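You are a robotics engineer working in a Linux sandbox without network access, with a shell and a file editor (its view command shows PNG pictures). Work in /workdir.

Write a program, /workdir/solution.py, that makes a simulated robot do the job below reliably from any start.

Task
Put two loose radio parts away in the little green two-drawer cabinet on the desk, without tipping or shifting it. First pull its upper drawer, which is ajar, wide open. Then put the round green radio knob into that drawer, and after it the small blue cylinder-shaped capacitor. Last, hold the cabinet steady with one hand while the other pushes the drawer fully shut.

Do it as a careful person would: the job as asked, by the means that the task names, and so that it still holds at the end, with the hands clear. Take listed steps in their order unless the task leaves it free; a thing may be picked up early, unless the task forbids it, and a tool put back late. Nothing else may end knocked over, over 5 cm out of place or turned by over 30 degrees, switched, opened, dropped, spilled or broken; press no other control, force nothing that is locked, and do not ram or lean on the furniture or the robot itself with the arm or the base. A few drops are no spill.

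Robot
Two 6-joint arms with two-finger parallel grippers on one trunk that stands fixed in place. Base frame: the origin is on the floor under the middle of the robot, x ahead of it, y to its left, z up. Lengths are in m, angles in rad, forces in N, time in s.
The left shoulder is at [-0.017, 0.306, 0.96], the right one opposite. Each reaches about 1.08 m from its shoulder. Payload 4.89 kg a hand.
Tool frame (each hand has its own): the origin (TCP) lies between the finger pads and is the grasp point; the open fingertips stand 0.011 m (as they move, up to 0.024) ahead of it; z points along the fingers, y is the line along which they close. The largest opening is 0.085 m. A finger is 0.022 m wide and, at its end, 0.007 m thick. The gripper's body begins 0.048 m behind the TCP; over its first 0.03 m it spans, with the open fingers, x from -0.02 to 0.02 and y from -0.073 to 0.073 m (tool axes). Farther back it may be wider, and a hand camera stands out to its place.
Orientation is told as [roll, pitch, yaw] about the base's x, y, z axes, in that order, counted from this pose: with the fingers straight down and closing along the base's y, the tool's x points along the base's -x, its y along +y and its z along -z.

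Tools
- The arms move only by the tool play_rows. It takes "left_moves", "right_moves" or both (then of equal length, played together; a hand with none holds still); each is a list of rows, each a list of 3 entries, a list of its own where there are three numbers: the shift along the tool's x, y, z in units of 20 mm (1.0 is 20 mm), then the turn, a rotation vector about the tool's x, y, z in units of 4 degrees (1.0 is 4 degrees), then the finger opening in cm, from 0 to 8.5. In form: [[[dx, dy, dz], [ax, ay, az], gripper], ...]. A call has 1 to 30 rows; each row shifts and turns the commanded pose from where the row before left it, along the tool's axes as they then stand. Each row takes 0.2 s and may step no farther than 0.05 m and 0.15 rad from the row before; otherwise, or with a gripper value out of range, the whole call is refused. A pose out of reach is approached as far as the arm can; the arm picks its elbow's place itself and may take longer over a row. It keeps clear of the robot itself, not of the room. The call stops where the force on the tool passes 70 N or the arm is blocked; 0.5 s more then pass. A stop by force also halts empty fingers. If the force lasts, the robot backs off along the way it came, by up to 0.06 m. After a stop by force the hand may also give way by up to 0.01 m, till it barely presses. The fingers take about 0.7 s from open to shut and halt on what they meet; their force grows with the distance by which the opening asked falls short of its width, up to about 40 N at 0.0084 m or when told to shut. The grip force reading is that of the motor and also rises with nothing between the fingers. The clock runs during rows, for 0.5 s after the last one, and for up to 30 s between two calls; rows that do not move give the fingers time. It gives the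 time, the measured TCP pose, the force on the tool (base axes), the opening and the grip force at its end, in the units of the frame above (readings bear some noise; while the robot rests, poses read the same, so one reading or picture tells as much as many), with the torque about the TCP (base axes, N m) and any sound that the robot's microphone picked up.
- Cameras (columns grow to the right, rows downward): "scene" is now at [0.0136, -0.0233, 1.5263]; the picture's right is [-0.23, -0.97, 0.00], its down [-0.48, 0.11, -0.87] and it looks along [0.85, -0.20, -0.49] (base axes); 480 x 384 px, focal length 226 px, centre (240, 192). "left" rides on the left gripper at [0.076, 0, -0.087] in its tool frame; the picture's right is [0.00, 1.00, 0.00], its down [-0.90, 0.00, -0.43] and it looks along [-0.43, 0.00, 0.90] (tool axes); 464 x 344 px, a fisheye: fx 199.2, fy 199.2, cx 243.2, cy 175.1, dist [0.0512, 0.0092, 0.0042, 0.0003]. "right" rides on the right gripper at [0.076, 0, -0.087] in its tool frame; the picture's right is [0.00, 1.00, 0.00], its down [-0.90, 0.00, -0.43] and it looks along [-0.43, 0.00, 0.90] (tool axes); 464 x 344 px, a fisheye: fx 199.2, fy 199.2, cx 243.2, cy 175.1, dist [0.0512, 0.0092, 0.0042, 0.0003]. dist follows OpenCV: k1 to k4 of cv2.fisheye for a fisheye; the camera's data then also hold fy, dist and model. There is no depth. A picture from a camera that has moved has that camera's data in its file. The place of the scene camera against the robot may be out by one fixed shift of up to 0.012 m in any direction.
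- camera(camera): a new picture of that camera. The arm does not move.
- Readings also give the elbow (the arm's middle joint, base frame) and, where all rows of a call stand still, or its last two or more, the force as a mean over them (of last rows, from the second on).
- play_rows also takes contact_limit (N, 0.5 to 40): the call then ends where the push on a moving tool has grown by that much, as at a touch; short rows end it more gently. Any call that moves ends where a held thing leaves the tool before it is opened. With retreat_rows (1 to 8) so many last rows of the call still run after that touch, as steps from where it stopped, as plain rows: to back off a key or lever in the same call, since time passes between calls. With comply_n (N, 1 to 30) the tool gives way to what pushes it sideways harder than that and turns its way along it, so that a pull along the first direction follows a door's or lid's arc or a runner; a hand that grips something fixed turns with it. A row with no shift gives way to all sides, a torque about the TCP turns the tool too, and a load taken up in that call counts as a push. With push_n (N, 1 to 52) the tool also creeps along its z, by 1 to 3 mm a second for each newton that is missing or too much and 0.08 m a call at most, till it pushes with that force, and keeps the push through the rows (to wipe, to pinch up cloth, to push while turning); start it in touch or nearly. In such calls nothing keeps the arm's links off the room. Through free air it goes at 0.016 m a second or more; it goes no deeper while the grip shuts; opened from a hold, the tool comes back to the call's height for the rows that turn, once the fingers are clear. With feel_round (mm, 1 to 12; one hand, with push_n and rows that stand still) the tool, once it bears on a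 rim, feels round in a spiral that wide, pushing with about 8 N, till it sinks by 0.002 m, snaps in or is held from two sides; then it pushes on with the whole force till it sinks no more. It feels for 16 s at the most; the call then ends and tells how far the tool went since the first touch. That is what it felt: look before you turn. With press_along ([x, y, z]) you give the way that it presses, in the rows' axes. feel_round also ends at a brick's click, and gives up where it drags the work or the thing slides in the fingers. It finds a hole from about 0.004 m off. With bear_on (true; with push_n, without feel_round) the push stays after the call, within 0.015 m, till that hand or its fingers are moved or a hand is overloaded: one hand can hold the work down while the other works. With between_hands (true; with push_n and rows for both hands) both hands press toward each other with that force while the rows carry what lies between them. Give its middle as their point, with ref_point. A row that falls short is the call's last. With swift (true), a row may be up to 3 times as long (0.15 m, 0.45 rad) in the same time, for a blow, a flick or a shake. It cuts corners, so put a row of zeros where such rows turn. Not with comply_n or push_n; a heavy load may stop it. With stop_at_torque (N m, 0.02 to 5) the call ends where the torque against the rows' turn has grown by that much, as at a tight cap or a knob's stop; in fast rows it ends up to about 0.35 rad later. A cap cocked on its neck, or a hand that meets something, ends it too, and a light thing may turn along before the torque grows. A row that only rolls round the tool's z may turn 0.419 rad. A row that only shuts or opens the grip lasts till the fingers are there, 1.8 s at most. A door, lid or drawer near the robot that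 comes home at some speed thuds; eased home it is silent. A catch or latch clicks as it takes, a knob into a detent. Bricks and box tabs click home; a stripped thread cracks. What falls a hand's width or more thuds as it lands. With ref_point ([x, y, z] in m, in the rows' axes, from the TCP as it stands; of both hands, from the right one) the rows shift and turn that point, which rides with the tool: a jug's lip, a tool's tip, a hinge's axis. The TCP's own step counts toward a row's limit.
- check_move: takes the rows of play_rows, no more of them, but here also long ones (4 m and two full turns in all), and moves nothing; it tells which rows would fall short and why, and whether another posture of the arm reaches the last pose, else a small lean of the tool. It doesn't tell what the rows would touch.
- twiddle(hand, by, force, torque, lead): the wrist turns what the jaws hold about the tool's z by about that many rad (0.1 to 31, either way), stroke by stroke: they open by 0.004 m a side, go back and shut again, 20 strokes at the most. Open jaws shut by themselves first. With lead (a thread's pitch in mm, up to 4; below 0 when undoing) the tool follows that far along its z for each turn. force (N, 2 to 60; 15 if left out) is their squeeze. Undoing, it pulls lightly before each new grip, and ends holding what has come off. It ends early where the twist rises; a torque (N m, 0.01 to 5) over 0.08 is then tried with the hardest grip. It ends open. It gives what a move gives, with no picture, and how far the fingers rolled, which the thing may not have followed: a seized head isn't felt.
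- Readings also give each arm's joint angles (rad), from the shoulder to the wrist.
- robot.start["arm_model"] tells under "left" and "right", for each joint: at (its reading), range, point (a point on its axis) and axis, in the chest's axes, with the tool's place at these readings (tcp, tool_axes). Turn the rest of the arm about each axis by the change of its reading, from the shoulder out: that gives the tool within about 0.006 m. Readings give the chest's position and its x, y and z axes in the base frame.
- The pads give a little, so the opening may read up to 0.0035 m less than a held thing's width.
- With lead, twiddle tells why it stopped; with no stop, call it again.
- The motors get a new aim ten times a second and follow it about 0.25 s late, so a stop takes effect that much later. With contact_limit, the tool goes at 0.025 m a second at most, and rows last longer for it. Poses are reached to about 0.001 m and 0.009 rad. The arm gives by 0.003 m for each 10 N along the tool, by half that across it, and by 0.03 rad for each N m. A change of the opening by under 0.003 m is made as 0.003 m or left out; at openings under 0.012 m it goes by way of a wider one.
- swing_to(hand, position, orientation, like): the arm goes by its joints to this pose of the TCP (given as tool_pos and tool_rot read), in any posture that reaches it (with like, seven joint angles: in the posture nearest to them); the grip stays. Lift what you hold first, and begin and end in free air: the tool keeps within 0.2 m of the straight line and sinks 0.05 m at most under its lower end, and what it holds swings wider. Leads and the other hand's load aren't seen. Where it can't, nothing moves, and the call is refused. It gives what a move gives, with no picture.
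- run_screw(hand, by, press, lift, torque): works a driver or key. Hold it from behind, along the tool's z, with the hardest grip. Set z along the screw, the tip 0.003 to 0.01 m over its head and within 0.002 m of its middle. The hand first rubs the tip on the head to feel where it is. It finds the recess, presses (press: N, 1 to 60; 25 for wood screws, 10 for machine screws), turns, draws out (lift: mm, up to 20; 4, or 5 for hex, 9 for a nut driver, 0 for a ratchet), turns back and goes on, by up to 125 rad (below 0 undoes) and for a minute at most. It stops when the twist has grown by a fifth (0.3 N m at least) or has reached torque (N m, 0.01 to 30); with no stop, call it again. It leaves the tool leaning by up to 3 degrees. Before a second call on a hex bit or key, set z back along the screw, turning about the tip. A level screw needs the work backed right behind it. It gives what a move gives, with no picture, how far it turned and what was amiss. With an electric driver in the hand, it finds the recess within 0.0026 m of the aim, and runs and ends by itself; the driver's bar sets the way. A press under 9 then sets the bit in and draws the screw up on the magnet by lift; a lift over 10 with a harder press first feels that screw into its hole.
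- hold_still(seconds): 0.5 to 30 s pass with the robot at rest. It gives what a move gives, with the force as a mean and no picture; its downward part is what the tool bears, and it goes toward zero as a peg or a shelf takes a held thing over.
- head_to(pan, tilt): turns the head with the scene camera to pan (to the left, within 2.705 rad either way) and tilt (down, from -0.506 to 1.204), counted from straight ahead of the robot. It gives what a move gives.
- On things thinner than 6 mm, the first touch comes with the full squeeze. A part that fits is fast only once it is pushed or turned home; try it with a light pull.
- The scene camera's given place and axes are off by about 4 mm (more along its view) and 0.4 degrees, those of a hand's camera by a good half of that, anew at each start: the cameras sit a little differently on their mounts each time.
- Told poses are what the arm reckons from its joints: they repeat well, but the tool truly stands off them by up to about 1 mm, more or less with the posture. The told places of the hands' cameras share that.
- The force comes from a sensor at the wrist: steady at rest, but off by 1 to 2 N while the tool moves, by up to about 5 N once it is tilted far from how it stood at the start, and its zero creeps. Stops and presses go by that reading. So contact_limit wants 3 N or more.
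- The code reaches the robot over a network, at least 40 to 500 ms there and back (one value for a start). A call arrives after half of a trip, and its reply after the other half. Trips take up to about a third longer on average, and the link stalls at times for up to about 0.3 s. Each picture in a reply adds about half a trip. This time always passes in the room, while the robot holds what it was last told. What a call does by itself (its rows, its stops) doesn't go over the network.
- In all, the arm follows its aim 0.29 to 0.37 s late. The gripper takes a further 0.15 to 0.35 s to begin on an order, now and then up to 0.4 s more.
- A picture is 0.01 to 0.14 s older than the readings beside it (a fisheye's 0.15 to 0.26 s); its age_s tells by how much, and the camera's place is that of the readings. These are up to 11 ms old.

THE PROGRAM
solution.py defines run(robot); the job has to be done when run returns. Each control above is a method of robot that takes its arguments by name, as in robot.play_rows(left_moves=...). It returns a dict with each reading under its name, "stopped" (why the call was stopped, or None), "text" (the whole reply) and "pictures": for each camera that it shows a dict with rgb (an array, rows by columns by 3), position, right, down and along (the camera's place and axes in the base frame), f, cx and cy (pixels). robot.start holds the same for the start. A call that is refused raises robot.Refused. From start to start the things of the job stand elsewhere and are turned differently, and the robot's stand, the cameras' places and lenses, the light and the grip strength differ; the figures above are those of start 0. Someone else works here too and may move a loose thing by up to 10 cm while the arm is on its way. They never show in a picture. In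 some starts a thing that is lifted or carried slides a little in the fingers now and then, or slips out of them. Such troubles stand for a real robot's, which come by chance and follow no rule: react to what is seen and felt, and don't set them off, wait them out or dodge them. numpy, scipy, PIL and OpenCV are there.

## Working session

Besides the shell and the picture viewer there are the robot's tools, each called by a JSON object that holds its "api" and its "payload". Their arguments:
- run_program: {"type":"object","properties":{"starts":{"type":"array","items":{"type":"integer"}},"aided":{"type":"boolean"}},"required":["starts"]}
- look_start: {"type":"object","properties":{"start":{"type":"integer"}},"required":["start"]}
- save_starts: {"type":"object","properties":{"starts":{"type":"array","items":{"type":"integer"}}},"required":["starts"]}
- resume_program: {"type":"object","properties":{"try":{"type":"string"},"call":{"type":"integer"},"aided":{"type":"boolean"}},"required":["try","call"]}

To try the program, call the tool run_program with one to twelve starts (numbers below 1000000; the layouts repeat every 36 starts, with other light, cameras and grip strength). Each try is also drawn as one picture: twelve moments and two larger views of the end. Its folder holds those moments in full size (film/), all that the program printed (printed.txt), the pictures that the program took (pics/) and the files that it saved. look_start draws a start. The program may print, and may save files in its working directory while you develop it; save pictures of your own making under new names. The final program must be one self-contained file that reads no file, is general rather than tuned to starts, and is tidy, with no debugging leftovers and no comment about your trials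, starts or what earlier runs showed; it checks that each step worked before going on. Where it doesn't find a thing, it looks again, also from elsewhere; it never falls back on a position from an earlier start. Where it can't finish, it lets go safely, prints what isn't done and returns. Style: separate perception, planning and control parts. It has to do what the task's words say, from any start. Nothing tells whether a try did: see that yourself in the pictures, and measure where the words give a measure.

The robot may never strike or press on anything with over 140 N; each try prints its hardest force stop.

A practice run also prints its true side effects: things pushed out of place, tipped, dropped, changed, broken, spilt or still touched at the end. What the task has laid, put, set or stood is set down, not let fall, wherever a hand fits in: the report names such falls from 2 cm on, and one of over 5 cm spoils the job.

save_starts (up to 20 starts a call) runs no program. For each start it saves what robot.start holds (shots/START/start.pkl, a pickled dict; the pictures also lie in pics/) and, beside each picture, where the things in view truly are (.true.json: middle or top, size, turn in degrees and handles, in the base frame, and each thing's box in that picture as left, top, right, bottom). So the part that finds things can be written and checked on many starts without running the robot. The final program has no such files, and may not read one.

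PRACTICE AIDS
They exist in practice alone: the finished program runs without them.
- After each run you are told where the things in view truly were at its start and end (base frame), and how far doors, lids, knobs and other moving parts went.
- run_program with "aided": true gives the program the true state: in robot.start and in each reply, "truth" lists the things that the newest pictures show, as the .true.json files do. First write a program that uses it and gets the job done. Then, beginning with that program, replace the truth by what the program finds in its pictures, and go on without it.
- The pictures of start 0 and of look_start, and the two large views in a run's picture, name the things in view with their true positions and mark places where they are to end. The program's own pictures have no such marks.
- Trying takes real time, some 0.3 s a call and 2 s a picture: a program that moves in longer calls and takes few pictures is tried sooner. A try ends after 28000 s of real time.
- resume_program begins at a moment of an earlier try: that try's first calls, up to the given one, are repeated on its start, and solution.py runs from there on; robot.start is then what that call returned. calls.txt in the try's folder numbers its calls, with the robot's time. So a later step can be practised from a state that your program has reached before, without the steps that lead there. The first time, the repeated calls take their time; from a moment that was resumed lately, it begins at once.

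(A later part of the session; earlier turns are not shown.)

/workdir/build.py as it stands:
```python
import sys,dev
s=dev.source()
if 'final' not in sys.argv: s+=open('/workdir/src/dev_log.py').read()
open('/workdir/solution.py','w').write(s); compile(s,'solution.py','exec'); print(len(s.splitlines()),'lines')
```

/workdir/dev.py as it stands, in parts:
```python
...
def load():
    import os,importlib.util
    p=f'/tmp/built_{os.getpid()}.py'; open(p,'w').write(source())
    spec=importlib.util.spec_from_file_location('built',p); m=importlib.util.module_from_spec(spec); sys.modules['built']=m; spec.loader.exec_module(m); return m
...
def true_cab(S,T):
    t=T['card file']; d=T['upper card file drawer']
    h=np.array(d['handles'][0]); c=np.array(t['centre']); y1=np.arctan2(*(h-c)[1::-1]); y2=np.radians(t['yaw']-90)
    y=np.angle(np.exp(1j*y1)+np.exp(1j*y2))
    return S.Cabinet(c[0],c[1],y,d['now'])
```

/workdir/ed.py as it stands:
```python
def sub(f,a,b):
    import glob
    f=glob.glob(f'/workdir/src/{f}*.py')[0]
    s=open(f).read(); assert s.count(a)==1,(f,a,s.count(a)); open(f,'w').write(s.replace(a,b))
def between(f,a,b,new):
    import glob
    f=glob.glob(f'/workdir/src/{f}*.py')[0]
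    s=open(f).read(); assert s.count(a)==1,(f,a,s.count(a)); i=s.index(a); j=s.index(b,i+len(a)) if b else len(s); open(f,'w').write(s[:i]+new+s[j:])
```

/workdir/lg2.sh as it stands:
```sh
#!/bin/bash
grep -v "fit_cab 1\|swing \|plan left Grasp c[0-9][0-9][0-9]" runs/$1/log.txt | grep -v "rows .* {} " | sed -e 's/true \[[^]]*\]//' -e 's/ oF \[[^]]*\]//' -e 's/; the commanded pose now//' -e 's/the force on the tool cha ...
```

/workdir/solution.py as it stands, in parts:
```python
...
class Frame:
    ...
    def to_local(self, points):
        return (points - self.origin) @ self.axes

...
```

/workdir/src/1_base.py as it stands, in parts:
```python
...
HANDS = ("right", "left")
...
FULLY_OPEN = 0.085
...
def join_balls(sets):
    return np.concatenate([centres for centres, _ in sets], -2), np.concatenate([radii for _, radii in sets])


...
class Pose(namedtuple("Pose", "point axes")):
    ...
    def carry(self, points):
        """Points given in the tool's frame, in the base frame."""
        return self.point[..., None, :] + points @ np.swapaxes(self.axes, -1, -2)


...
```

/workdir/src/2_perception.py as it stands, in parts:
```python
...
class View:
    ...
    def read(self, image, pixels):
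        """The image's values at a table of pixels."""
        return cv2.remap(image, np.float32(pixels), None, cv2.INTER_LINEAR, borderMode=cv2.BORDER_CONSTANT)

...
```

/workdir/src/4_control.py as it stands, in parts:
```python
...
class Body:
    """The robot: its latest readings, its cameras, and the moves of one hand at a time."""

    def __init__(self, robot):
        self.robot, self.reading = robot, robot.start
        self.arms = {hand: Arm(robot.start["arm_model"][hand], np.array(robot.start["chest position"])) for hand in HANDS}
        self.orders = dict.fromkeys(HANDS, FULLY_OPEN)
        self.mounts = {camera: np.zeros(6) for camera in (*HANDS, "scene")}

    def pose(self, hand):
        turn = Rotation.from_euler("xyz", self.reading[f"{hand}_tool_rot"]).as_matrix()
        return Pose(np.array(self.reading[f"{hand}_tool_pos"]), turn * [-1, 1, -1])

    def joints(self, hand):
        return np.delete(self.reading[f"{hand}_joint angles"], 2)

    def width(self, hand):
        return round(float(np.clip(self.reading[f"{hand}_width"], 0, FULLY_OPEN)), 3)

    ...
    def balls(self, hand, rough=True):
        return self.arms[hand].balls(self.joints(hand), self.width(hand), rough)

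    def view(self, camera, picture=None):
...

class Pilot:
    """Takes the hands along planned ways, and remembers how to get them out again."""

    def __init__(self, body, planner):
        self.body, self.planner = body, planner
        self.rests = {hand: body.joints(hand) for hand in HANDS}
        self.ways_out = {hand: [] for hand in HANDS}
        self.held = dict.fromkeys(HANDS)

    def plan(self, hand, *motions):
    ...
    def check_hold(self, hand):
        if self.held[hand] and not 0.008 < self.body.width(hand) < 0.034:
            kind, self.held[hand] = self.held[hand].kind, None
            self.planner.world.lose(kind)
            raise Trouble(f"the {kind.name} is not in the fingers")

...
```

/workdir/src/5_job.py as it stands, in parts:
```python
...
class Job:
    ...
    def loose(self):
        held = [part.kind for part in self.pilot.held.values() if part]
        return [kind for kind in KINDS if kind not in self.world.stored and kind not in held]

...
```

View /workdir/v/a.png

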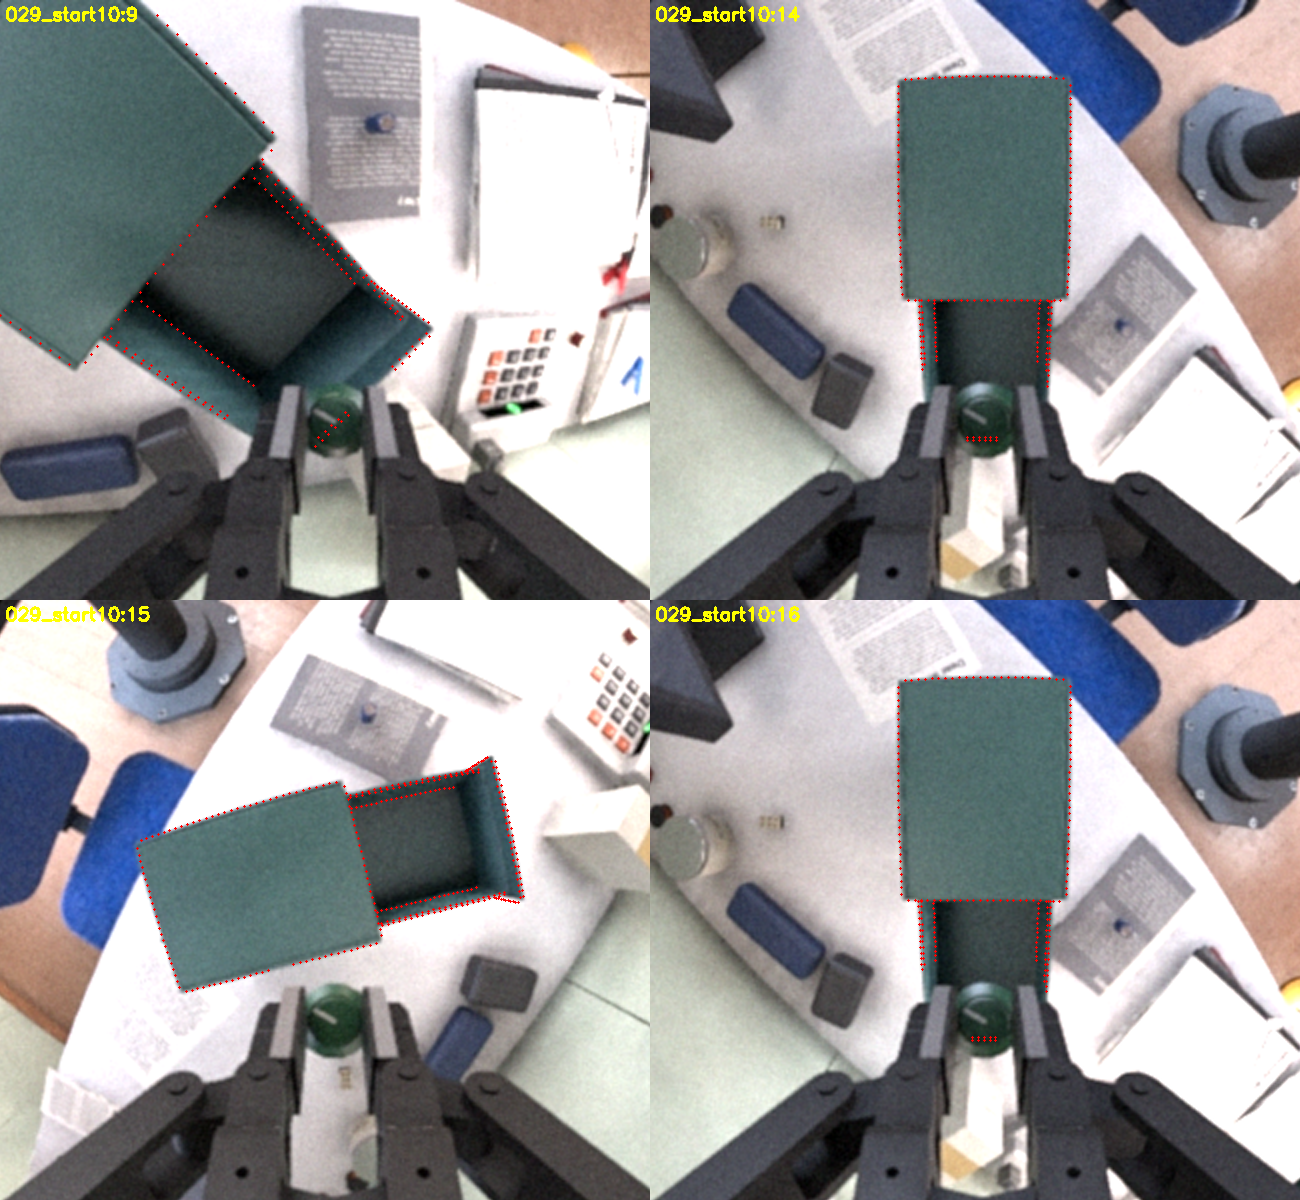

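```bash
cd /workdir; cat > e6.py <<'EOF'
from ed import *
import re
sub(4,'''        self.orders = dict.fromkeys(HANDS, FULLY_OPEN)
''','''        self.orders, self.held = dict.fromkeys(HANDS, FULLY_OPEN), dict.fromkeys(HANDS)
''')
sub(4,'''        self.held = dict.fromkeys(HANDS)
''','')
sub(4,'''        return self.arms[hand].balls(self.joints(hand), self.width(hand), rough)
''','''        """The arm and what it holds, as balls."""
        balls, held = self.arms[hand].balls(self.joints(hand), self.width(hand), rough), self.held[hand]
        return join_balls([balls, (self.pose(hand).carry(held.centre[None]), [held.bulk + 0.004])]) if held else balls
''')
sub(4,'its latest readings, its cameras, and','its latest readings, what it holds, its cameras, and')
s=open('src/4_control.py').read(); i=s.index('class Pilot')
open('src/4_control.py','w').write(s[:i]+s[i:].replace('self.held[','self.body.held['))
s=open('src/5_job.py').read()
s=s.replace('self.pilot.held','self.body.held').replace('pilot.held','self.body.held')
open('src/5_job.py','w').write(s)
EOF
python e6.py; grep -n "held\[" src/4_control.py src/5_job.py; python build.py
```

```text
src/4_control.py:40:        balls, held = self.arms[hand].balls(self.joints(hand), self.width(hand), rough), self.held[hand]
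src/4_control.py:131:        if self.body.held[hand] and not 0.008 < self.body.width(hand) < 0.034:
src/4_control.py:132:            kind, self.body.held[hand] = self.body.held[hand].kind, None
src/4_control.py:142:        if not self.body.held[hand]:
src/4_control.py:146:        poses = self.planner.route(hand, body.joints(hand), joints, Carry(body.width(hand), self.body.held[hand]), body.balls(OTHER[hand]))
src/4_control.py:178:        if stopped and self.body.held[hand]:
src/5_job.py:303:        self.body.held[hand] = plan.motion.held_part(self.body.pose(hand))
src/5_job.py:318:        held, pose, self.body.held[hand] = self.body.held[hand], body.pose(hand), None
src/5_job.py:325:        held, last = self.body.held[hand], self.plan_last_part()
src/5_job.py:376:        hand = next(hand for hand in HANDS if self.body.held[hand])
src/5_job.py:377:        plan = self.plan_stowing(hand, self.body.held[hand])
src/5_job.py:396:            if self.body.held[hand]:
2102 lines
```

{"api": "run_program", "payload": {"starts": [23,24,25,28,30,32,34,35], "aided": true}}

```text
start 23: the program ran to its end; ended at 328 s after 99 calls; force stops 0; side effects: none; picture: runs/030_start23/film.png
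truly, at the start (base frame, m): upper card file drawer middle [0.847, 0.171, 0.869], slid to 0.025 (shut 0.0, open 0.116); radio knob middle [0.901, 0.427, 0.743], turned -68.0 degrees; capacitor middle [0.693, 0.339, 0.755], turned -45.0 degrees; card file middle [0.878, 0.206, 0.835], turned -42.0 degrees
truly, at the end (base frame, m): upper card file drawer middle [0.863, 0.19, 0.869], slid to 0.0 (shut 0.0, open 0.116); card file middle [0.878, 0.206, 0.835], turned -42.0 degrees
truly, parts that move: upper card file drawer slides from 0 (shut) to 116 (open) mm: 25 at the start, -0 to 110.6 on the way, 0 at the end; lower card file drawer slides from 0 (shut) to 116 (open) mm: 0 at the start, 0 to 0 on the way, 0 at the end; desk light switch turns from 0 (shut) to 44 (open) degrees: 44 at the start, 44 to 44 on the way, 44 at the end; weather board reset key slides from 0 (shut) to 3 (open) mm: -0 at the start, -0 to -0 on the way, -0 at the end; swivel chair seat turns from 0 (shut) to 360 (open) degrees: 0 at the start, 0 to 0 on the way, 0 at the end; adding machine total key slides from 0 (shut) to 3 (open) mm: -0 at the start, -0 to -0 on the way, -0 at the end; adding machine minus key slides from 0 (shut) to 3 (open) mm: -0 at the start, -0 to -0 on the way, -0 at the end; adding machine plus key slides from 0 (shut) to 3 (open) mm: -0 at the start, -0 to -0 on the way, -0 at the end
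Done: both parts are in the drawer, and it is shut.
pictures 19 real 763 s

start 24: the program ran to its end; ended at 372 s after 120 calls; force stops 0; side effects: none; picture: runs/030_start24/film.png
truly, at the start (base frame, m): upper card file drawer middle [0.754, -0.402, 0.869], slid to 0.025 (shut 0.0, open 0.116); radio knob middle [0.941, -0.101, 0.743], turned 95.0 degrees; capacitor middle [0.73, -0.15, 0.755], turned -90.0 degrees; card file middle [0.715, -0.375, 0.835], turned 55.0 degrees
truly, at the end (base frame, m): upper card file drawer middle [0.733, -0.388, 0.869], slid to 0.0 (shut 0.0, open 0.116); radio knob middle [0.735, -0.359, 0.855], turned -63.0 degrees; capacitor middle [0.738, -0.401, 0.861], turned -43.0 degrees; card file middle [0.715, -0.375, 0.835], turned 55.0 degrees
truly, parts that move: upper card file drawer slides from 0 (shut) to 116 (open) mm: 25 at the start, 0 to 111.2 on the way, 0 at the end; weather board reset key slides from 0 (shut) to 3 (open) mm: -0 at the start, -0 to -0 on the way, -0 at the end; desk light switch turns from 0 (shut) to 44 (open) degrees: 44 at the start, 44 to 44 on the way, 44 at the end; lower card file drawer slides from 0 (shut) to 116 (open) mm: 0 at the start, 0 to 0 on the way, 0 at the end; adding machine total key slides from 0 (shut) to 3 (open) mm: -0 at the start, -0 to -0 on the way, -0 at the end; adding machine minus key slides from 0 (shut) to 3 (open) mm: -0 at the start, -0 to -0 on the way, -0 at the end; adding machine three key slides from 0 (shut) to 3 (open) mm: -0 at the start, -0 to -0 on the way, -0 at the end; adding machine plus key slides from 0 (shut) to 3 (open) mm: -0 at the start, -0 to -0 on the way, -0 at the end
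Trying again: the capacitor is not in the fingers.
Done: both parts are in the drawer, and it is shut.
pictures 22 real 853 s

start 25: the program ran to its end; ended at 351 s after 96 calls; force stops 0; side effects: none; picture: runs/030_start25/film.png
truly, at the start (base frame, m): upper card file drawer middle [0.675, -0.438, 0.869], slid to 0.025 (shut 0.0, open 0.116); radio knob middle [0.861, -0.21, 0.743], turned -158.0 degrees; capacitor middle [0.73, -0.15, 0.755], turned -90.0 degrees; card file middle [0.696, -0.395, 0.835], turned -26.0 degrees
truly, at the end (base frame, m): upper card file drawer middle [0.686, -0.415, 0.869], slid to 0.0 (shut 0.0, open 0.116); radio knob middle [0.7, -0.445, 0.855], turned -113.0 degrees; capacitor middle [0.689, -0.405, 0.861], turned 30.0 degrees; card file middle [0.696, -0.395, 0.835], turned -26.0 degrees
truly, parts that move: upper card file drawer slides from 0 (shut) to 116 (open) mm: 25 at the start, -0 to 112.7 on the way, 0 at the end; lower card file drawer slides from 0 (shut) to 116 (open) mm: 0 at the start, 0 to 0 on the way, 0 at the end; weather board reset key slides from 0 (shut) to 3 (open) mm: -0 at the start, -0 to -0 on the way, -0 at the end; desk light switch turns from 0 (shut) to 44 (open) degrees: 44 at the start, 44 to 44 on the way, 44 at the end; swivel chair seat turns from 0 (shut) to 360 (open) degrees: 0 at the start, 0 to 0 on the way, 0 at the end; adding machine total key slides from 0 (shut) to 3 (open) mm: -0 at the start, -0 to -0 on the way, -0 at the end; adding machine minus key slides from 0 (shut) to 3 (open) mm: -0 at the start, -0 to -0 on the way, -0 at the end; adding machine plus key slides from 0 (shut) to 3 (open) mm: -0 at the start, -0 to -0 on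 the way, -0 at the end
Done: both parts are in the drawer, and it is shut.
pictures 19 real 805 s

start 28: the program ran to its end; ended at 345 s after 100 calls; force stops 0; side effects: none; picture: runs/030_start28/film.png
truly, at the start (base frame, m): upper card file drawer middle [0.749, -0.349, 0.869], slid to 0.025 (shut 0.0, open 0.116); radio knob middle [1.011, -0.283, 0.743], turned -111.0 degrees; capacitor middle [0.73, -0.2, 0.755], turned -90.0 degrees; card file middle [0.702, -0.354, 0.835], turned 97.0 degrees
truly, at the end (base frame, m): radio knob middle [0.752, -0.341, 0.855], turned 163.0 degrees; capacitor middle [0.71, -0.35, 0.861], turned -84.0 degrees; card file middle [0.702, -0.354, 0.835], turned 97.0 degrees
truly, parts that move: upper card file drawer slides from 0 (shut) to 116 (open) mm: 25 at the start, -0 to 111.8 on the way, 0 at the end; desk light switch turns from 0 (shut) to 44 (open) degrees: 44 at the start, 44 to 44 on the way, 44 at the end; lower card file drawer slides from 0 (shut) to 116 (open) mm: 0 at the start, 0 to 0 on the way, 0 at the end; adding machine minus key slides from 0 (shut) to 3 (open) mm: -0 at the start, -0 to -0 on the way, -0 at the end; weather board reset key slides from 0 (shut) to 3 (open) mm: -0 at the start, -0 to -0 on the way, -0 at the end; adding machine plus key slides from 0 (shut) to 3 (open) mm: -0 at the start, -0 to -0 on the way, -0 at the end; adding machine nine key slides from 0 (shut) to 3 (open) mm: -0 at the start, -0 to -0 on the way, -0 at the end; adding machine total key slides from 0 (shut) to 3 (open) mm: -0 at the start, -0 to -0 on the way, -0 at the end
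Done: both parts are in the drawer, and it is shut.
pictures 20 real 776 s

start 30: the program ran to its end; ended at 393 s after 101 calls; force stops 0; side effects: none; picture: runs/030_start30/film.png
truly, at the start (base frame, m): upper card file drawer middle [0.758, -0.429, 0.869], slid to 0.025 (shut 0.0, open 0.116); radio knob middle [0.908, -0.267, 0.743], turned 137.0 degrees; capacitor middle [0.73, -0.15, 0.755], turned -90.0 degrees; card file middle [0.783, -0.389, 0.835], turned -32.0 degrees
truly, at the end (base frame, m): upper card file drawer middle [0.771, -0.408, 0.869], slid to 0.0 (shut 0.0, open 0.116); radio knob middle [0.78, -0.386, 0.855], turned -58.0 degrees; capacitor middle [0.761, -0.425, 0.861], turned -69.0 degrees; card file middle [0.783, -0.389, 0.835], turned -32.0 degrees
truly, parts that move: upper card file drawer slides from 0 (shut) to 116 (open) mm: 25 at the start, -0 to 110.7 on the way, 0 at the end; lower card file drawer slides from 0 (shut) to 116 (open) mm: 0 at the start, 0 to 0 on the way, 0 at the end; weather board reset key slides from 0 (shut) to 3 (open) mm: -0 at the start, -0 to -0 on the way, -0 at the end; desk light switch turns from 0 (shut) to 44 (open) degrees: 44 at the start, 44 to 44 on the way, 44 at the end; adding machine total key slides from 0 (shut) to 3 (open) mm: -0 at the start, -0 to -0 on the way, -0 at the end; adding machine minus key slides from 0 (shut) to 3 (open) mm: -0 at the start, -0 to -0 on the way, -0 at the end; adding machine plus key slides from 0 (shut) to 3 (open) mm: -0 at the start, -0 to -0 on the way, -0 at the end; adding machine three key slides from 0 (shut) to 3 (open) mm: -0 at the start, -0 to -0 on the way, -0 at the end
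Done: both parts are in the drawer, and it is shut.
pictures 20 real 914 s

start 32: the program ran to its end; ended at 361 s after 107 calls; force stops 0; side effects: none; picture: runs/030_start32/film.png
truly, at the start (base frame, m): upper card file drawer middle [0.761, -0.42, 0.869], slid to 0.025 (shut 0.0, open 0.116); radio knob middle [0.915, -0.047, 0.743], turned 77.0 degrees; inside of the upper card file drawer top [0.773, -0.421, 0.846], turned -93.0 degrees; capacitor middle [0.73, -0.15, 0.755], turned -90.0 degrees; card file middle [0.808, -0.423, 0.835], turned -93.0 degrees
truly, at the end (base frame, m): upper card file drawer middle [0.786, -0.422, 0.869], slid to 0.0 (shut 0.0, open 0.116); inside of the upper card file drawer top [0.798, -0.423, 0.846], turned -93.0 degrees; card file middle [0.808, -0.423, 0.835], turned -93.0 degrees
truly, parts that move: upper card file drawer slides from 0 (shut) to 116 (open) mm: 25 at the start, -0 to 113 on the way, 0 at the end; lower card file drawer slides from 0 (shut) to 116 (open) mm: 0 at the start, 0 to 0 on the way, 0 at the end; weather board reset key slides from 0 (shut) to 3 (open) mm: -0 at the start, -0 to -0 on the way, -0 at the end; desk light switch turns from 0 (shut) to 44 (open) degrees: 44 at the start, 44 to 44 on the way, 44 at the end; adding machine total key slides from 0 (shut) to 3 (open) mm: -0 at the start, -0 to -0 on the way, -0 at the end; adding machine minus key slides from 0 (shut) to 3 (open) mm: -0 at the start, -0 to -0 on the way, -0 at the end; adding machine three key slides from 0 (shut) to 3 (open) mm: -0 at the start, -0 to -0 on the way, -0 at the end; adding machine plus key slides from 0 (shut) to 3 (open) mm: -0 at the start, -0 to -0 on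 the way, -0 at the end
Trying again: the knob is no longer where it was.
Done: both parts are in the drawer, and it is shut.
pictures 21 real 814 s

start 34: the program ran to its end; ended at 350 s after 104 calls; force stops 0; side effects: none; picture: runs/030_start34/film.png
truly, at the start (base frame, m): upper card file drawer middle [0.771, -0.436, 0.869], slid to 0.025 (shut 0.0, open 0.116); radio knob middle [0.85, -0.146, 0.743], turned 78.0 degrees; capacitor middle [0.73, -0.2, 0.755], turned -90.0 degrees; card file middle [0.792, -0.394, 0.835], turned -27.0 degrees
truly, at the end (base frame, m): upper card file drawer middle [0.782, -0.414, 0.869], slid to 0.0 (shut 0.0, open 0.116); radio knob middle [0.755, -0.397, 0.855], turned 0.0 degrees; capacitor middle [0.801, -0.416, 0.861], turned -44.0 degrees; card file middle [0.792, -0.394, 0.835], turned -27.0 degrees
truly, parts that move: upper card file drawer slides from 0 (shut) to 116 (open) mm: 25 at the start, -0 to 111.1 on the way, 0 at the end; lower card file drawer slides from 0 (shut) to 116 (open) mm: 0 at the start, 0 to 0 on the way, 0 at the end; weather board reset key slides from 0 (shut) to 3 (open) mm: -0 at the start, -0 to -0 on the way, -0 at the end; desk light switch turns from 0 (shut) to 44 (open) degrees: 44 at the start, 44 to 44 on the way, 44 at the end; adding machine total key slides from 0 (shut) to 3 (open) mm: -0 at the start, -0 to -0 on the way, -0 at the end; adding machine three key slides from 0 (shut) to 3 (open) mm: -0 at the start, -0 to -0 on the way, -0 at the end; adding machine minus key slides from 0 (shut) to 3 (open) mm: -0 at the start, -0 to -0 on the way, -0 at the end; adding machine clear key slides from 0 (shut) to 3 (open) mm: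 -0 at the start, -0 to -0 on the way, -0 at the end
Done: both parts are in the drawer, and it is shut.
pictures 19 real 760 s

start 35: the program ran to its end; ended at 412 s after 105 calls; force stops 0; side effects: none; picture: runs/030_start35/film.png
truly, at the start (base frame, m): upper card file drawer middle [0.715, -0.368, 0.869], slid to 0.025 (shut 0.0, open 0.116); radio knob middle [0.689, -0.262, 0.743], turned -126.0 degrees; capacitor middle [0.73, -0.15, 0.755], turned -90.0 degrees; card file middle [0.675, -0.393, 0.835], turned 122.0 degrees
truly, at the end (base frame, m): radio knob middle [0.656, -0.388, 0.855], turned 4.0 degrees; card file middle [0.675, -0.393, 0.835], turned 122.0 degrees
truly, parts that move: upper card file drawer slides from 0 (shut) to 116 (open) mm: 25 at the start, -0 to 109.6 on the way, 0 at the end; desk light switch turns from 0 (shut) to 44 (open) degrees: 44 at the start, 44 to 44 on the way, 44 at the end; lower card file drawer slides from 0 (shut) to 116 (open) mm: 0 at the start, 0 to 0 on the way, 0 at the end; adding machine total key slides from 0 (shut) to 3 (open) mm: -0 at the start, -0 to -0 on the way, -0 at the end; adding machine three key slides from 0 (shut) to 3 (open) mm: -0 at the start, -0 to -0 on the way, -0 at the end; adding machine clear key slides from 0 (shut) to 3 (open) mm: -0 at the start, -0 to -0 on the way, -0 at the end; adding machine minus key slides from 0 (shut) to 3 (open) mm: -0 at the start, -0 to -0 on the way, -0 at the end; swivel chair seat turns from 0 (shut) to 360 (open) degrees: 0 at the start, 0 to 0 on the way, 0 at the end
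Trying again: the capacitor is no longer where it was.
Done: both parts are in the drawer, and it is shut.
pictures 21 real 931 s
```

```bash
cd /workdir; ls runs | tail -18; wc -l solution.py; cat > t_end.py <<'EOF'
# for aided runs: where the parts truly were in the cabinet's frame at the last picture that showed them
from dev import *
S=load()
for r in sorted(sum((glob.glob(f'runs/{a}_*') for a in sys.argv[1:]),[])):
    sh=pickle.load(open(r+'/shots.pkl','rb')); out=[]
    for n in ('radio knob','capacitor'):
        T=sh[-1]['truth']; c=true_cab(S,T)
        out.append((n[:5],c.to_local(np.array(T[n]['centre'])).round(3).tolist(),T[n]['tilt']))
    print(r[5:],out,'slide',c.slide)
EOF
OMP_NUM_THREADS=1 python t_end.py 028 029 030
```

```text
028_start26
028_start31
029_start0
029_start10
029_start13
029_start16
029_start19
029_start2
029_start20
029_start4
030_start23
030_start24
030_start25
030_start28
030_start30
030_start32
030_start34
030_start35
2102 solution.py
028_start11 [('radio', [0.158, -0.025, 0.12], 0), ('capac', [-0.002, -0.009, 0.126], 0)] slide 0.0
028_start22 [('radio', [0.058, -0.008, 0.12], 0), ('capac', [0.127, 0.001, 0.126], 0)] slide 0.0
028_start26 [('radio', [0.002, -0.005, 0.122], 105), ('capac', [0.036, 0.003, 0.126], 0)] slide 0.0
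028_start31 [('radio', [0.028, -0.009, 0.122], 105), ('capac', [0.054, 0.026, 0.126], 0)] slide 0.0
029_start0 [('radio', [0.154, 0.031, 0.12], 0), ('capac', [0.124, -0.005, 0.126], 0)] slide 0.0
029_start10 [('radio', [0.004, -0.036, 0.12], 0), ('capac', [0.041, 0.012, 0.126], 0)] slide 0.0
029_start13 [('radio', [0.002, 0.006, 0.12], 0), ('capac', [0.032, -0.016, 0.126], 0)] slide 0.0
029_start16 [('radio', [0.041, 0.019, 0.12], 0), ('capac', [0.005, -0.016, 0.126], 0)] slide 0.0
029_start19 [('radio', [-0.0, -0.012, 0.12], 0), ('capac', [0.041, 0.003, 0.126], 0)] slide 0.0
029_start2 [('radio', [0.062, -0.017, 0.12], 0), ('capac', [0.024, 0.005, 0.126], 0)] slide 0.0
029_start20 [('radio', [0.056, 0.022, 0.12], 0), ('capac', [0.126, -0.004, 0.126], 0)] slide 0.0
029_start4 [('radio', [0.048, -0.027, 0.12], 0), ('capac', [0.037, 0.013, 0.126], 0)] slide 0.0
030_start23 [('radio', [-0.015, -0.025, 0.12], 0), ('capac', [0.133, -0.004, 0.126], 0)] slide 0.0
030_start24 [('radio', [0.007, 0.025, 0.12], 0), ('capac', [0.034, -0.008, 0.126], 0)] slide 0.0
030_start25 [('radio', [0.043, 0.025, 0.12], 0), ('capac', [0.012, -0.002, 0.126], 0)] slide 0.0
030_start28 [('radio', [0.051, 0.007, 0.12], 0), ('capac', [0.008, 0.003, 0.126], 0)] slide 0.0
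030_start30 [('radio', [-0.001, -0.004, 0.12], 0), ('capac', [0.042, 0.0, 0.126], 0)] slide 0.0
030_start32 [('radio', [0.117, 0.03, 0.12], 0), ('capac', [0.14, -0.004, 0.126], 0)] slide 0.0
030_start34 [('radio', [0.019, -0.032, 0.12], 0), ('capac', [0.016, 0.018, 0.126], 0)] slide 0.0
030_start35 [('radio', [-0.013, 0.014, 0.12], 0), ('capac', [0.025, -0.003, 0.126], 0)] slide 0.0
```

```bash
cd /workdir; for r in 32 35; do echo == $r; ./lg2.sh 030_start$r | grep -B8 -A12 -m1 "!! inspect" | cut -c1-150; done
```

```text
== 32
 104.5 plan left Grasp c1.5 m0.88 [-2.836 0. 0.438 0. -0.006 0.995 0.153]
 104.5 plan right SetDown c0.3 m1.65 [ 0.839 0.135 -0.182 0.135 0.012 0.142]
 104.5 >> pick_up (real 230)
 112.3 rows right 5 cl6.0} [0.8775, -0.0766, 0.936] F [0.91, 0.19, 0.02] w 0.054 
 115.7 rows right 9 cl6.0} [0.9024, -0.0601, 0.8172] F [0.65, 0.39, -0.08] w 0.054 
 121.6 >> inspect (real 261)
 121.6 picture 8 right
 121.6 put 1.00 knob [ 0.9354 -0.126 0.7435] up err [-7.6 11. 0.5] tilt 0
 121.6 !! inspect the knob is no longer where it was
 121.6 !! pick_up the knob is no longer where it was
 126.5 >> find knob (real 274)
 126.5 >> sight knob (real 274)
 126.5 plan right Look c0.3 m2.25 [ 0.606 -0.196 -0.207 0.36 ]
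 129.1 picture 9 right
 129.1 put 0.91 knob [ 0.9398 -0.1371 0.7435] up err [-3.2 -0.1 0.5] tilt 0
 129.1 fit_part 1 0.75 knob [ 0.9437 -0.1374 0.7435] up err [ 0.7 -0.4 0.5] tilt 0
 129.1 put 1.00 knob [ 0.9437 -0.1374 0.7435] up err [ 0.7 -0.4 0.5] tilt 0
 129.1 plan right Grasp c0.7 m1.43 [ 2.875 -0. 0.583 -0. -0. 0.851 0.174]
 129.1 plan left Grasp c0.6 m1.68 [-0.431 -0. -0.648 -0. -0. 0.819 0.116]
 129.1 plan right SetDown c0.4 m1.74 [ 0.815 -0.005 0.242 0.13 -0.005 0.825]
 129.1 >> pick_up (real 288)
== 35
 210.5 plan left Grasp c0.1 m2.79 [3.142 0. 0.086 0. 0. 0.994 0.12 ]
 210.5 plan right SetDown c0.2 m1.66 [ 0.771 -0.016 -0.139 0.145 0.004 0.615]
 210.5 >> pick_up (real 478)
 220.7 rows right 3 cl6.0} [0.7147, -0.1099, 0.9747] F [-0.24, -0.82, -0.28] w 0.0544 
 222.8 rows right 10 cl6.0} [0.7277, -0.1374, 0.8199] F [0.06, -0.49, -0.59] w 0.0544 
 230.7 >> inspect (real 516)
 230.7 picture 12 right
 230.7 put 1.00 capacitor [ 0.6539 -0.1335 0.749 ] up err [-0.1 0.5 -6. ] tilt 0
 230.7 !! inspect the capacitor is no longer where it was
 230.7 !! pick_up the capacitor is no longer where it was
 236.7 >> find capacitor (real 529)
 236.7 >> sight capacitor (real 529)
 236.7 plan right Look c0.2 m2.98 [ 0.21 0.002 -0.167 0.335]
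 241.7 picture 13 right
 241.7 put 0.77 capacitor [ 0.6516 -0.1348 0.749 ] up err [-2.4 -0.8 -6. ] tilt 0
 241.7 fit_part 1 0.64 capacitor [ 0.6581 -0.1325 0.749 ] up err [ 4.1 1.5 -6. ] tilt 0
 241.7 put 1.00 capacitor [ 0.6581 -0.1325 0.749 ] up err [ 4.1 1.5 -6. ] tilt 0
 241.7 plan right Grasp c0.0 m3.37 [ 0.359 -0. 0.076 -0. 0. 0.954 0.062]
 241.7 plan left Grasp c0.1 m4.45 [-2.089 0. 0.021 0. 0. 0.999 0.17 ]
 241.7 plan right SetDown c0.2 m1.62 [-2.358 -0.021 0.149 0.144 0.007 0.637]
 241.7 >> pick_up (real 545)
```

```bash
cd /workdir; python build.py final; awk 'length>120{print FILENAME":"FNR": "length}' src/[1-5]_*.py | wc -l; awk 'length>120{print FILENAME":"FNR": "$0}' src/[1-5]_*.py; python - <<'EOF'
import ast,re,collections
s=open('/workdir/solution.py').read(); t=ast.parse(s)
words=collections.Counter(re.findall(r'[A-Za-z_]\w*',re.sub(r'""".*?"""|#[^\n]*','',s,flags=re.S)))
print([w for w,c in words.items() if c==1 and not hasattr(__import__('numpy'),w) and not hasattr(__import__('cv2'),w)])
for f in ast.walk(t):
    if isinstance(f,ast.FunctionDef):
        st={n.id for n in ast.walk(f) if isinstance(n,ast.Name) and isinstance(n.ctx,ast.Store)}
        ld={n.id for n in ast.walk(f) if isinstance(n,ast.Name) and isinstance(n.ctx,ast.Load)}
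        if st-ld-{'_'}: print(f.name,f.lineno,st-ld-{'_'})
EOF
```

```text
2031 lines
54
src/1_base.py:185:         self.landmarks = self.to_base(grid([-0.03, -HALF_WIDTH, CABINET_TOP], [end, HALF_WIDTH, CABINET_TOP], (3, 2, 1)))
src/1_base.py:281:     face = [(*ring * level(angle)[:2], z, radius) for count, ring, z, radius in ((24, 0.05, -0.0855, 0.003), (12, 0.032, -0.103, 0.021))
src/1_base.py:286:     return Gripper(balls[:, :3], balls[:, 3], balls[:, 4], balls[:, 5] == 0, balls[:, 5] <= 2, rough[:, :3], rough[:, 3])
src/1_base.py:298:     RANGE_OVER = np.array([[-2.96, -1.658, 0.0, 2.4, 0.3, -3.0], [-1.9, -0.7, 2.7, 4.72, 2.85, 3.0], [0.05, 0.025] + [0.15] * 4])
src/2_perception.py:128:     rim, around = grid([-0.012, -0.5, 0], [0.012, 0.2, 0], (12, 40, 1)), grid([0.39, -0.08, 0], [0.55, 0.01, 0], (40, 24, 1))
src/2_perception.py:163:     plane = near * [1, 1, 0] + (grid([0, 0, 0], [size - 1, size - 1, 0], (size, size, 1)) - [size / 2, size / 2, 0]) * step
src/2_perception.py:189:                           for slides, boxes in enumerate((cabinet.body, moving)) for box in boxes for a, b in box_edges(box)
src/2_perception.py:195:         behind, ahead = (cast(eye, view.rays(pixels + side * normals) @ cabinet.axes, cabinet.sheets)[1] for side in (-1.2, 1.2))
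src/2_perception.py:225:         return 0.01 * (((trials - guess.state) / span) ** 2).sum(1) - (colour + np.tanh(np.abs(step(relief, 1.2)))).mean(1)
src/2_perception.py:233:     strip, eye, shares = grid([0, -0.045, FRONT_TOP], [0.009, 0.045, FRONT_TOP], (4, 12, 1)), cabinet.to_local(view.origin), []
src/2_perception.py:237:         pixels, beside = view.project(points), np.isinf(cast(eye, unit(local - eye), cabinet.boxes + [[-0.001], [0.001]])[0])
src/2_perception.py:264:         weight = np.concatenate([ramp(strength, 1.5, 12) * np.where(edges.outline, 1.0, 0.7) for _, edges, _, strength in matches])
src/2_perception.py:265:         state = least_squares(lambda trial: np.r_[weight * np.concatenate(gaps(trial)), (trial - start) / spread], state,
src/2_perception.py:335:         cv2.morphologyEx(np.uint8(cv2.GaussianBlur(tint, (0, 0), 0.8) > 0.35), cv2.MORPH_CLOSE, np.ones((3, 3), np.uint8)))
src/2_perception.py:387:         fits.append((favour * (rise == kind.rests[0]) - cost, Part(kind, centres[0], axes[0]), overlap(trial[None], rise)[-1, 0]))
src/2_perception.py:426:         depth = np.minimum(depth, cast(self.desk.to_local(view.origin), unit(points - view.origin) @ self.desk.axes, KEEP_OUT)[0])
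src/2_perception.py:433:         patches = view.project(self.places[shown, None] + grid([-0.025, -0.025, -0.01], [0.025, 0.025, -0.01], (9, 9, 1)))
src/2_perception.py:435:             self.bare[shown] = (view.read(view.pale, patches).min(1) > 0.5) & (np.ptp(view.read(view.light, patches), axis=1) < 0.25)
src/2_perception.py:442:                 if possible and likeness > self.trust.get(kind, 0) and (np.linalg.norm(self.lookalikes[kind] - place, axis=1) > 0.02).all():
src/3_planning.py:165:         touch = world.cabinet.pose(*self.resting_on(np.stack([x, y, np.full_like(x, CABINET_TOP)], -1), orient(yaw, roll, pitch)))
src/3_planning.py:177:         return 0.3 * lean(path[2]) ** 2 + 5 * np.exp(-inside / 0.008) + 2 * np.hypot(x - self.aim, y) + 30 * self.opening
src/3_planning.py:203:         return [Check(hook, ajar.boxes), Check(between(hook, above, 0.15), ajar.boxes), Check(between(hook, above, 0.3), ajar.boxes),
src/3_planning.py:208:         return (np.cos(yaw) ** 2 + roll ** 2 + 0.5 * pitch ** 2 + 8 * np.abs(across) + 1.5 * ((height - 0.180) / 0.008) ** 2
src/3_planning.py:231:         before, home, free = (shut.moved(out * cabinet.outward) for out in (cabinet.slide + 0.014, self.slide, self.slide + 0.014))
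src/3_planning.py:238:                 Check(home, then.handles, np.r_[then.front, then.body]), Check(home.moved(0.002 * now.outward), then.body),
src/3_planning.py:244:         slip = (self.contact(choice, -0.003).point - self.contact(choice, 0.005).point)[..., 0]  # were it to slide off an edge
src/3_planning.py:245:         return (0.3 * lean(path[1]) ** 2 + 2 * back ** 2 + 1200 * across ** 2 + 1000 * slip + 20 * np.abs(height - 0.172) + 30 * self.opening
src/3_planning.py:250:     """Set a fingertip on a part and draw it nearer. The arm is at full stretch, so the path is laid out in its joints."""
src/3_planning.py:261:         """A function that gives the pose at a stage of the drag (0 to 1), with the fingertip that far over the part's top."""
src/3_planning.py:315:         poses = take, between(take, near, 0.5), near, between(near, clear, 0.5), between(clear, above, 0.3), between(clear, above, 0.65), above
src/3_planning.py:323:         half = np.abs(off) + part.kind.grip_width / 2  # where the first finger meets the part, and how far under its top
src/3_planning.py:324:         tip = take.point[..., 2] + np.sign(off) * half * take.axes[..., 2, 1] + fingertip(2 * half) * take.axes[..., 2, 2]
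src/3_planning.py:326:         return (pitch ** 2 + askew + 10 * np.abs(roll) + 200 * np.abs(aside) + 80 * np.abs(off) + 5000 * np.maximum(0.004 - bite, 0)
src/3_planning.py:373:             cost += 100 * np.maximum(0.01 - gap, 0) + 4 * np.exp(-(np.hypot(x - FRONT_INNER - cabinet.slide / 2, y) / 0.018) ** 2)
src/3_planning.py:400:         stops += rng.uniform(0, 1, (240, 1)) ** 2 * (np.r_[0, -0.8, 0.8, 0, 0, 0] + rng.normal(size=(240, 6)) * [0.4, 0.3, 0.4, 0.6, 0.5, 0.8])
src/3_planning.py:444:             centres, radii, blade = np.r_[centres, [motion.held.centre]], np.r_[radii, motion.held.bulk], np.r_[blade, True]
src/3_planning.py:447:         parts = [(part.centre[None], [part.bulk]) for kind, part in world.parts.items() if not busy or kind is not busy.kind]
src/3_planning.py:471:         margins = np.min([self.margins(hand, *posture, check, motion, other) for posture, check in zip(postures, checks)], 0)
src/3_planning.py:497:         centres, radii = join_balls([arm.balls(arm.inverse(pose)[0], plan.motion.opening, rough=True) for pose in poses])
src/3_planning.py:511:         nobody, holds, pairs = (np.full((1, 3), 9.0), np.zeros(1)), [Hold(opening, aim) for opening in Touch.OPENINGS], []
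src/4_control.py:21:         self.arms = {hand: Arm(robot.start["arm_model"][hand], np.array(robot.start["chest position"])) for hand in HANDS}
src/4_control.py:45:         return View(picture, join_balls([self.balls(hand, rough=False) for hand in HANDS])).remounted(self.mounts[camera])
src/4_control.py:55:             self.reading = self.robot.swing_to(hand=hand, position=pose.point.tolist(), orientation=orientation.tolist(),
src/4_control.py:66:         rows = [[((b.point - a.point) @ a.axes / ROW_SHIFT).tolist(), (turn_between(a, b) / ROW_TURN).tolist(), 100 * self.orders[hand]]
src/4_control.py:91:         return self.play(hand, [Pose(start.point + share * shift, start.axes @ Rotation.from_rotvec(share * turn).as_matrix())
src/4_control.py:146:         poses = self.planner.route(hand, body.joints(hand), joints, Carry(body.width(hand), self.body.held[hand]), body.balls(OTHER[hand]))
src/5_job.py:150:         askew = isinstance(plan.motion, Grasp) and part.lying and abs(part.axis @ self.body.pose(plan.hand).axes[:, 1]) > 0.3
src/5_job.py:207:         """Push the drawer in to this slide while the other hand holds the cabinet. Gives whether it was felt to come home."""
src/5_job.py:235:         """A plan to draw a part nearer with the drawer this far out, or None. Only the right arm has room to turn over."""
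src/5_job.py:238:         drags = [Drag(opening, part, self.body.arms[hand], over) for over in {False, hand == "right"} for opening in Touch.OPENINGS]
src/5_job.py:246:             return min(filter(None, (self.pilot.plan(hand, motion) for hand in HANDS)), key=lambda plan: plan.cost, default=None)
src/5_job.py:324:         """Put the held part on a free place of the desk that is handy for the hand that best reaches into the drawer."""
src/5_job.py:422:     steps = [job.study_cabinet, job.open_drawer, lambda: job.put_away(KNOB), lambda: job.put_away(CAPACITOR), job.shut_drawer]
src/5_job.py:424:     left = names[done:] + [name for name, step in (("set down what is held", job.let_go), ("take the hands clear", job.withdraw))
['collections', 'contextlib', 'functools', 'itertools', 'optimize', 'spatial', 'Exception', 'order', 'C', 'ZXY', 'corner', 'endpoint', 'tcp', 'fy', 'cx', 'cy', 'dist', 'borderMode', 'getattr', 'loss', 'soft_l1', 'f_scale', 'x_scale', 'xtol', 'ftol', 'weights', 'finally', 'defaults', 'ZYZ', 'e5', 'return_index', 'as_rotvec', 'arm_model', '_tool_rot', '_tool_pos', '_joint', 'angles', '_width', '_mean', '_force', 'head_to', 'as_euler', 'swing_to', 'like', 'play_rows', '_moves', 'move', 'push_n', 'press_along', 'bear_on', 'while', 'default_rng', 'made', 'been', 'that', 'longer', 'isinstance', 'meet', 'does', 'bear', 's', 'push', 'once', 'missed', '_replace', 'anew', 'into', 'fully', 'permutation', 'str', 'Trying', 'again', 'run', 'measure', 'Nothing', 'what', 'Not', 'join', 'Done', 'are']
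spot_parts 712 {'count'}
checks 1067 {'free'}
checks 1102 {'free'}
put_away 1969 {'pilot'}<stdin>:4: FutureWarning: In the future `np.str` will be defined as the corresponding NumPy scalar.
```

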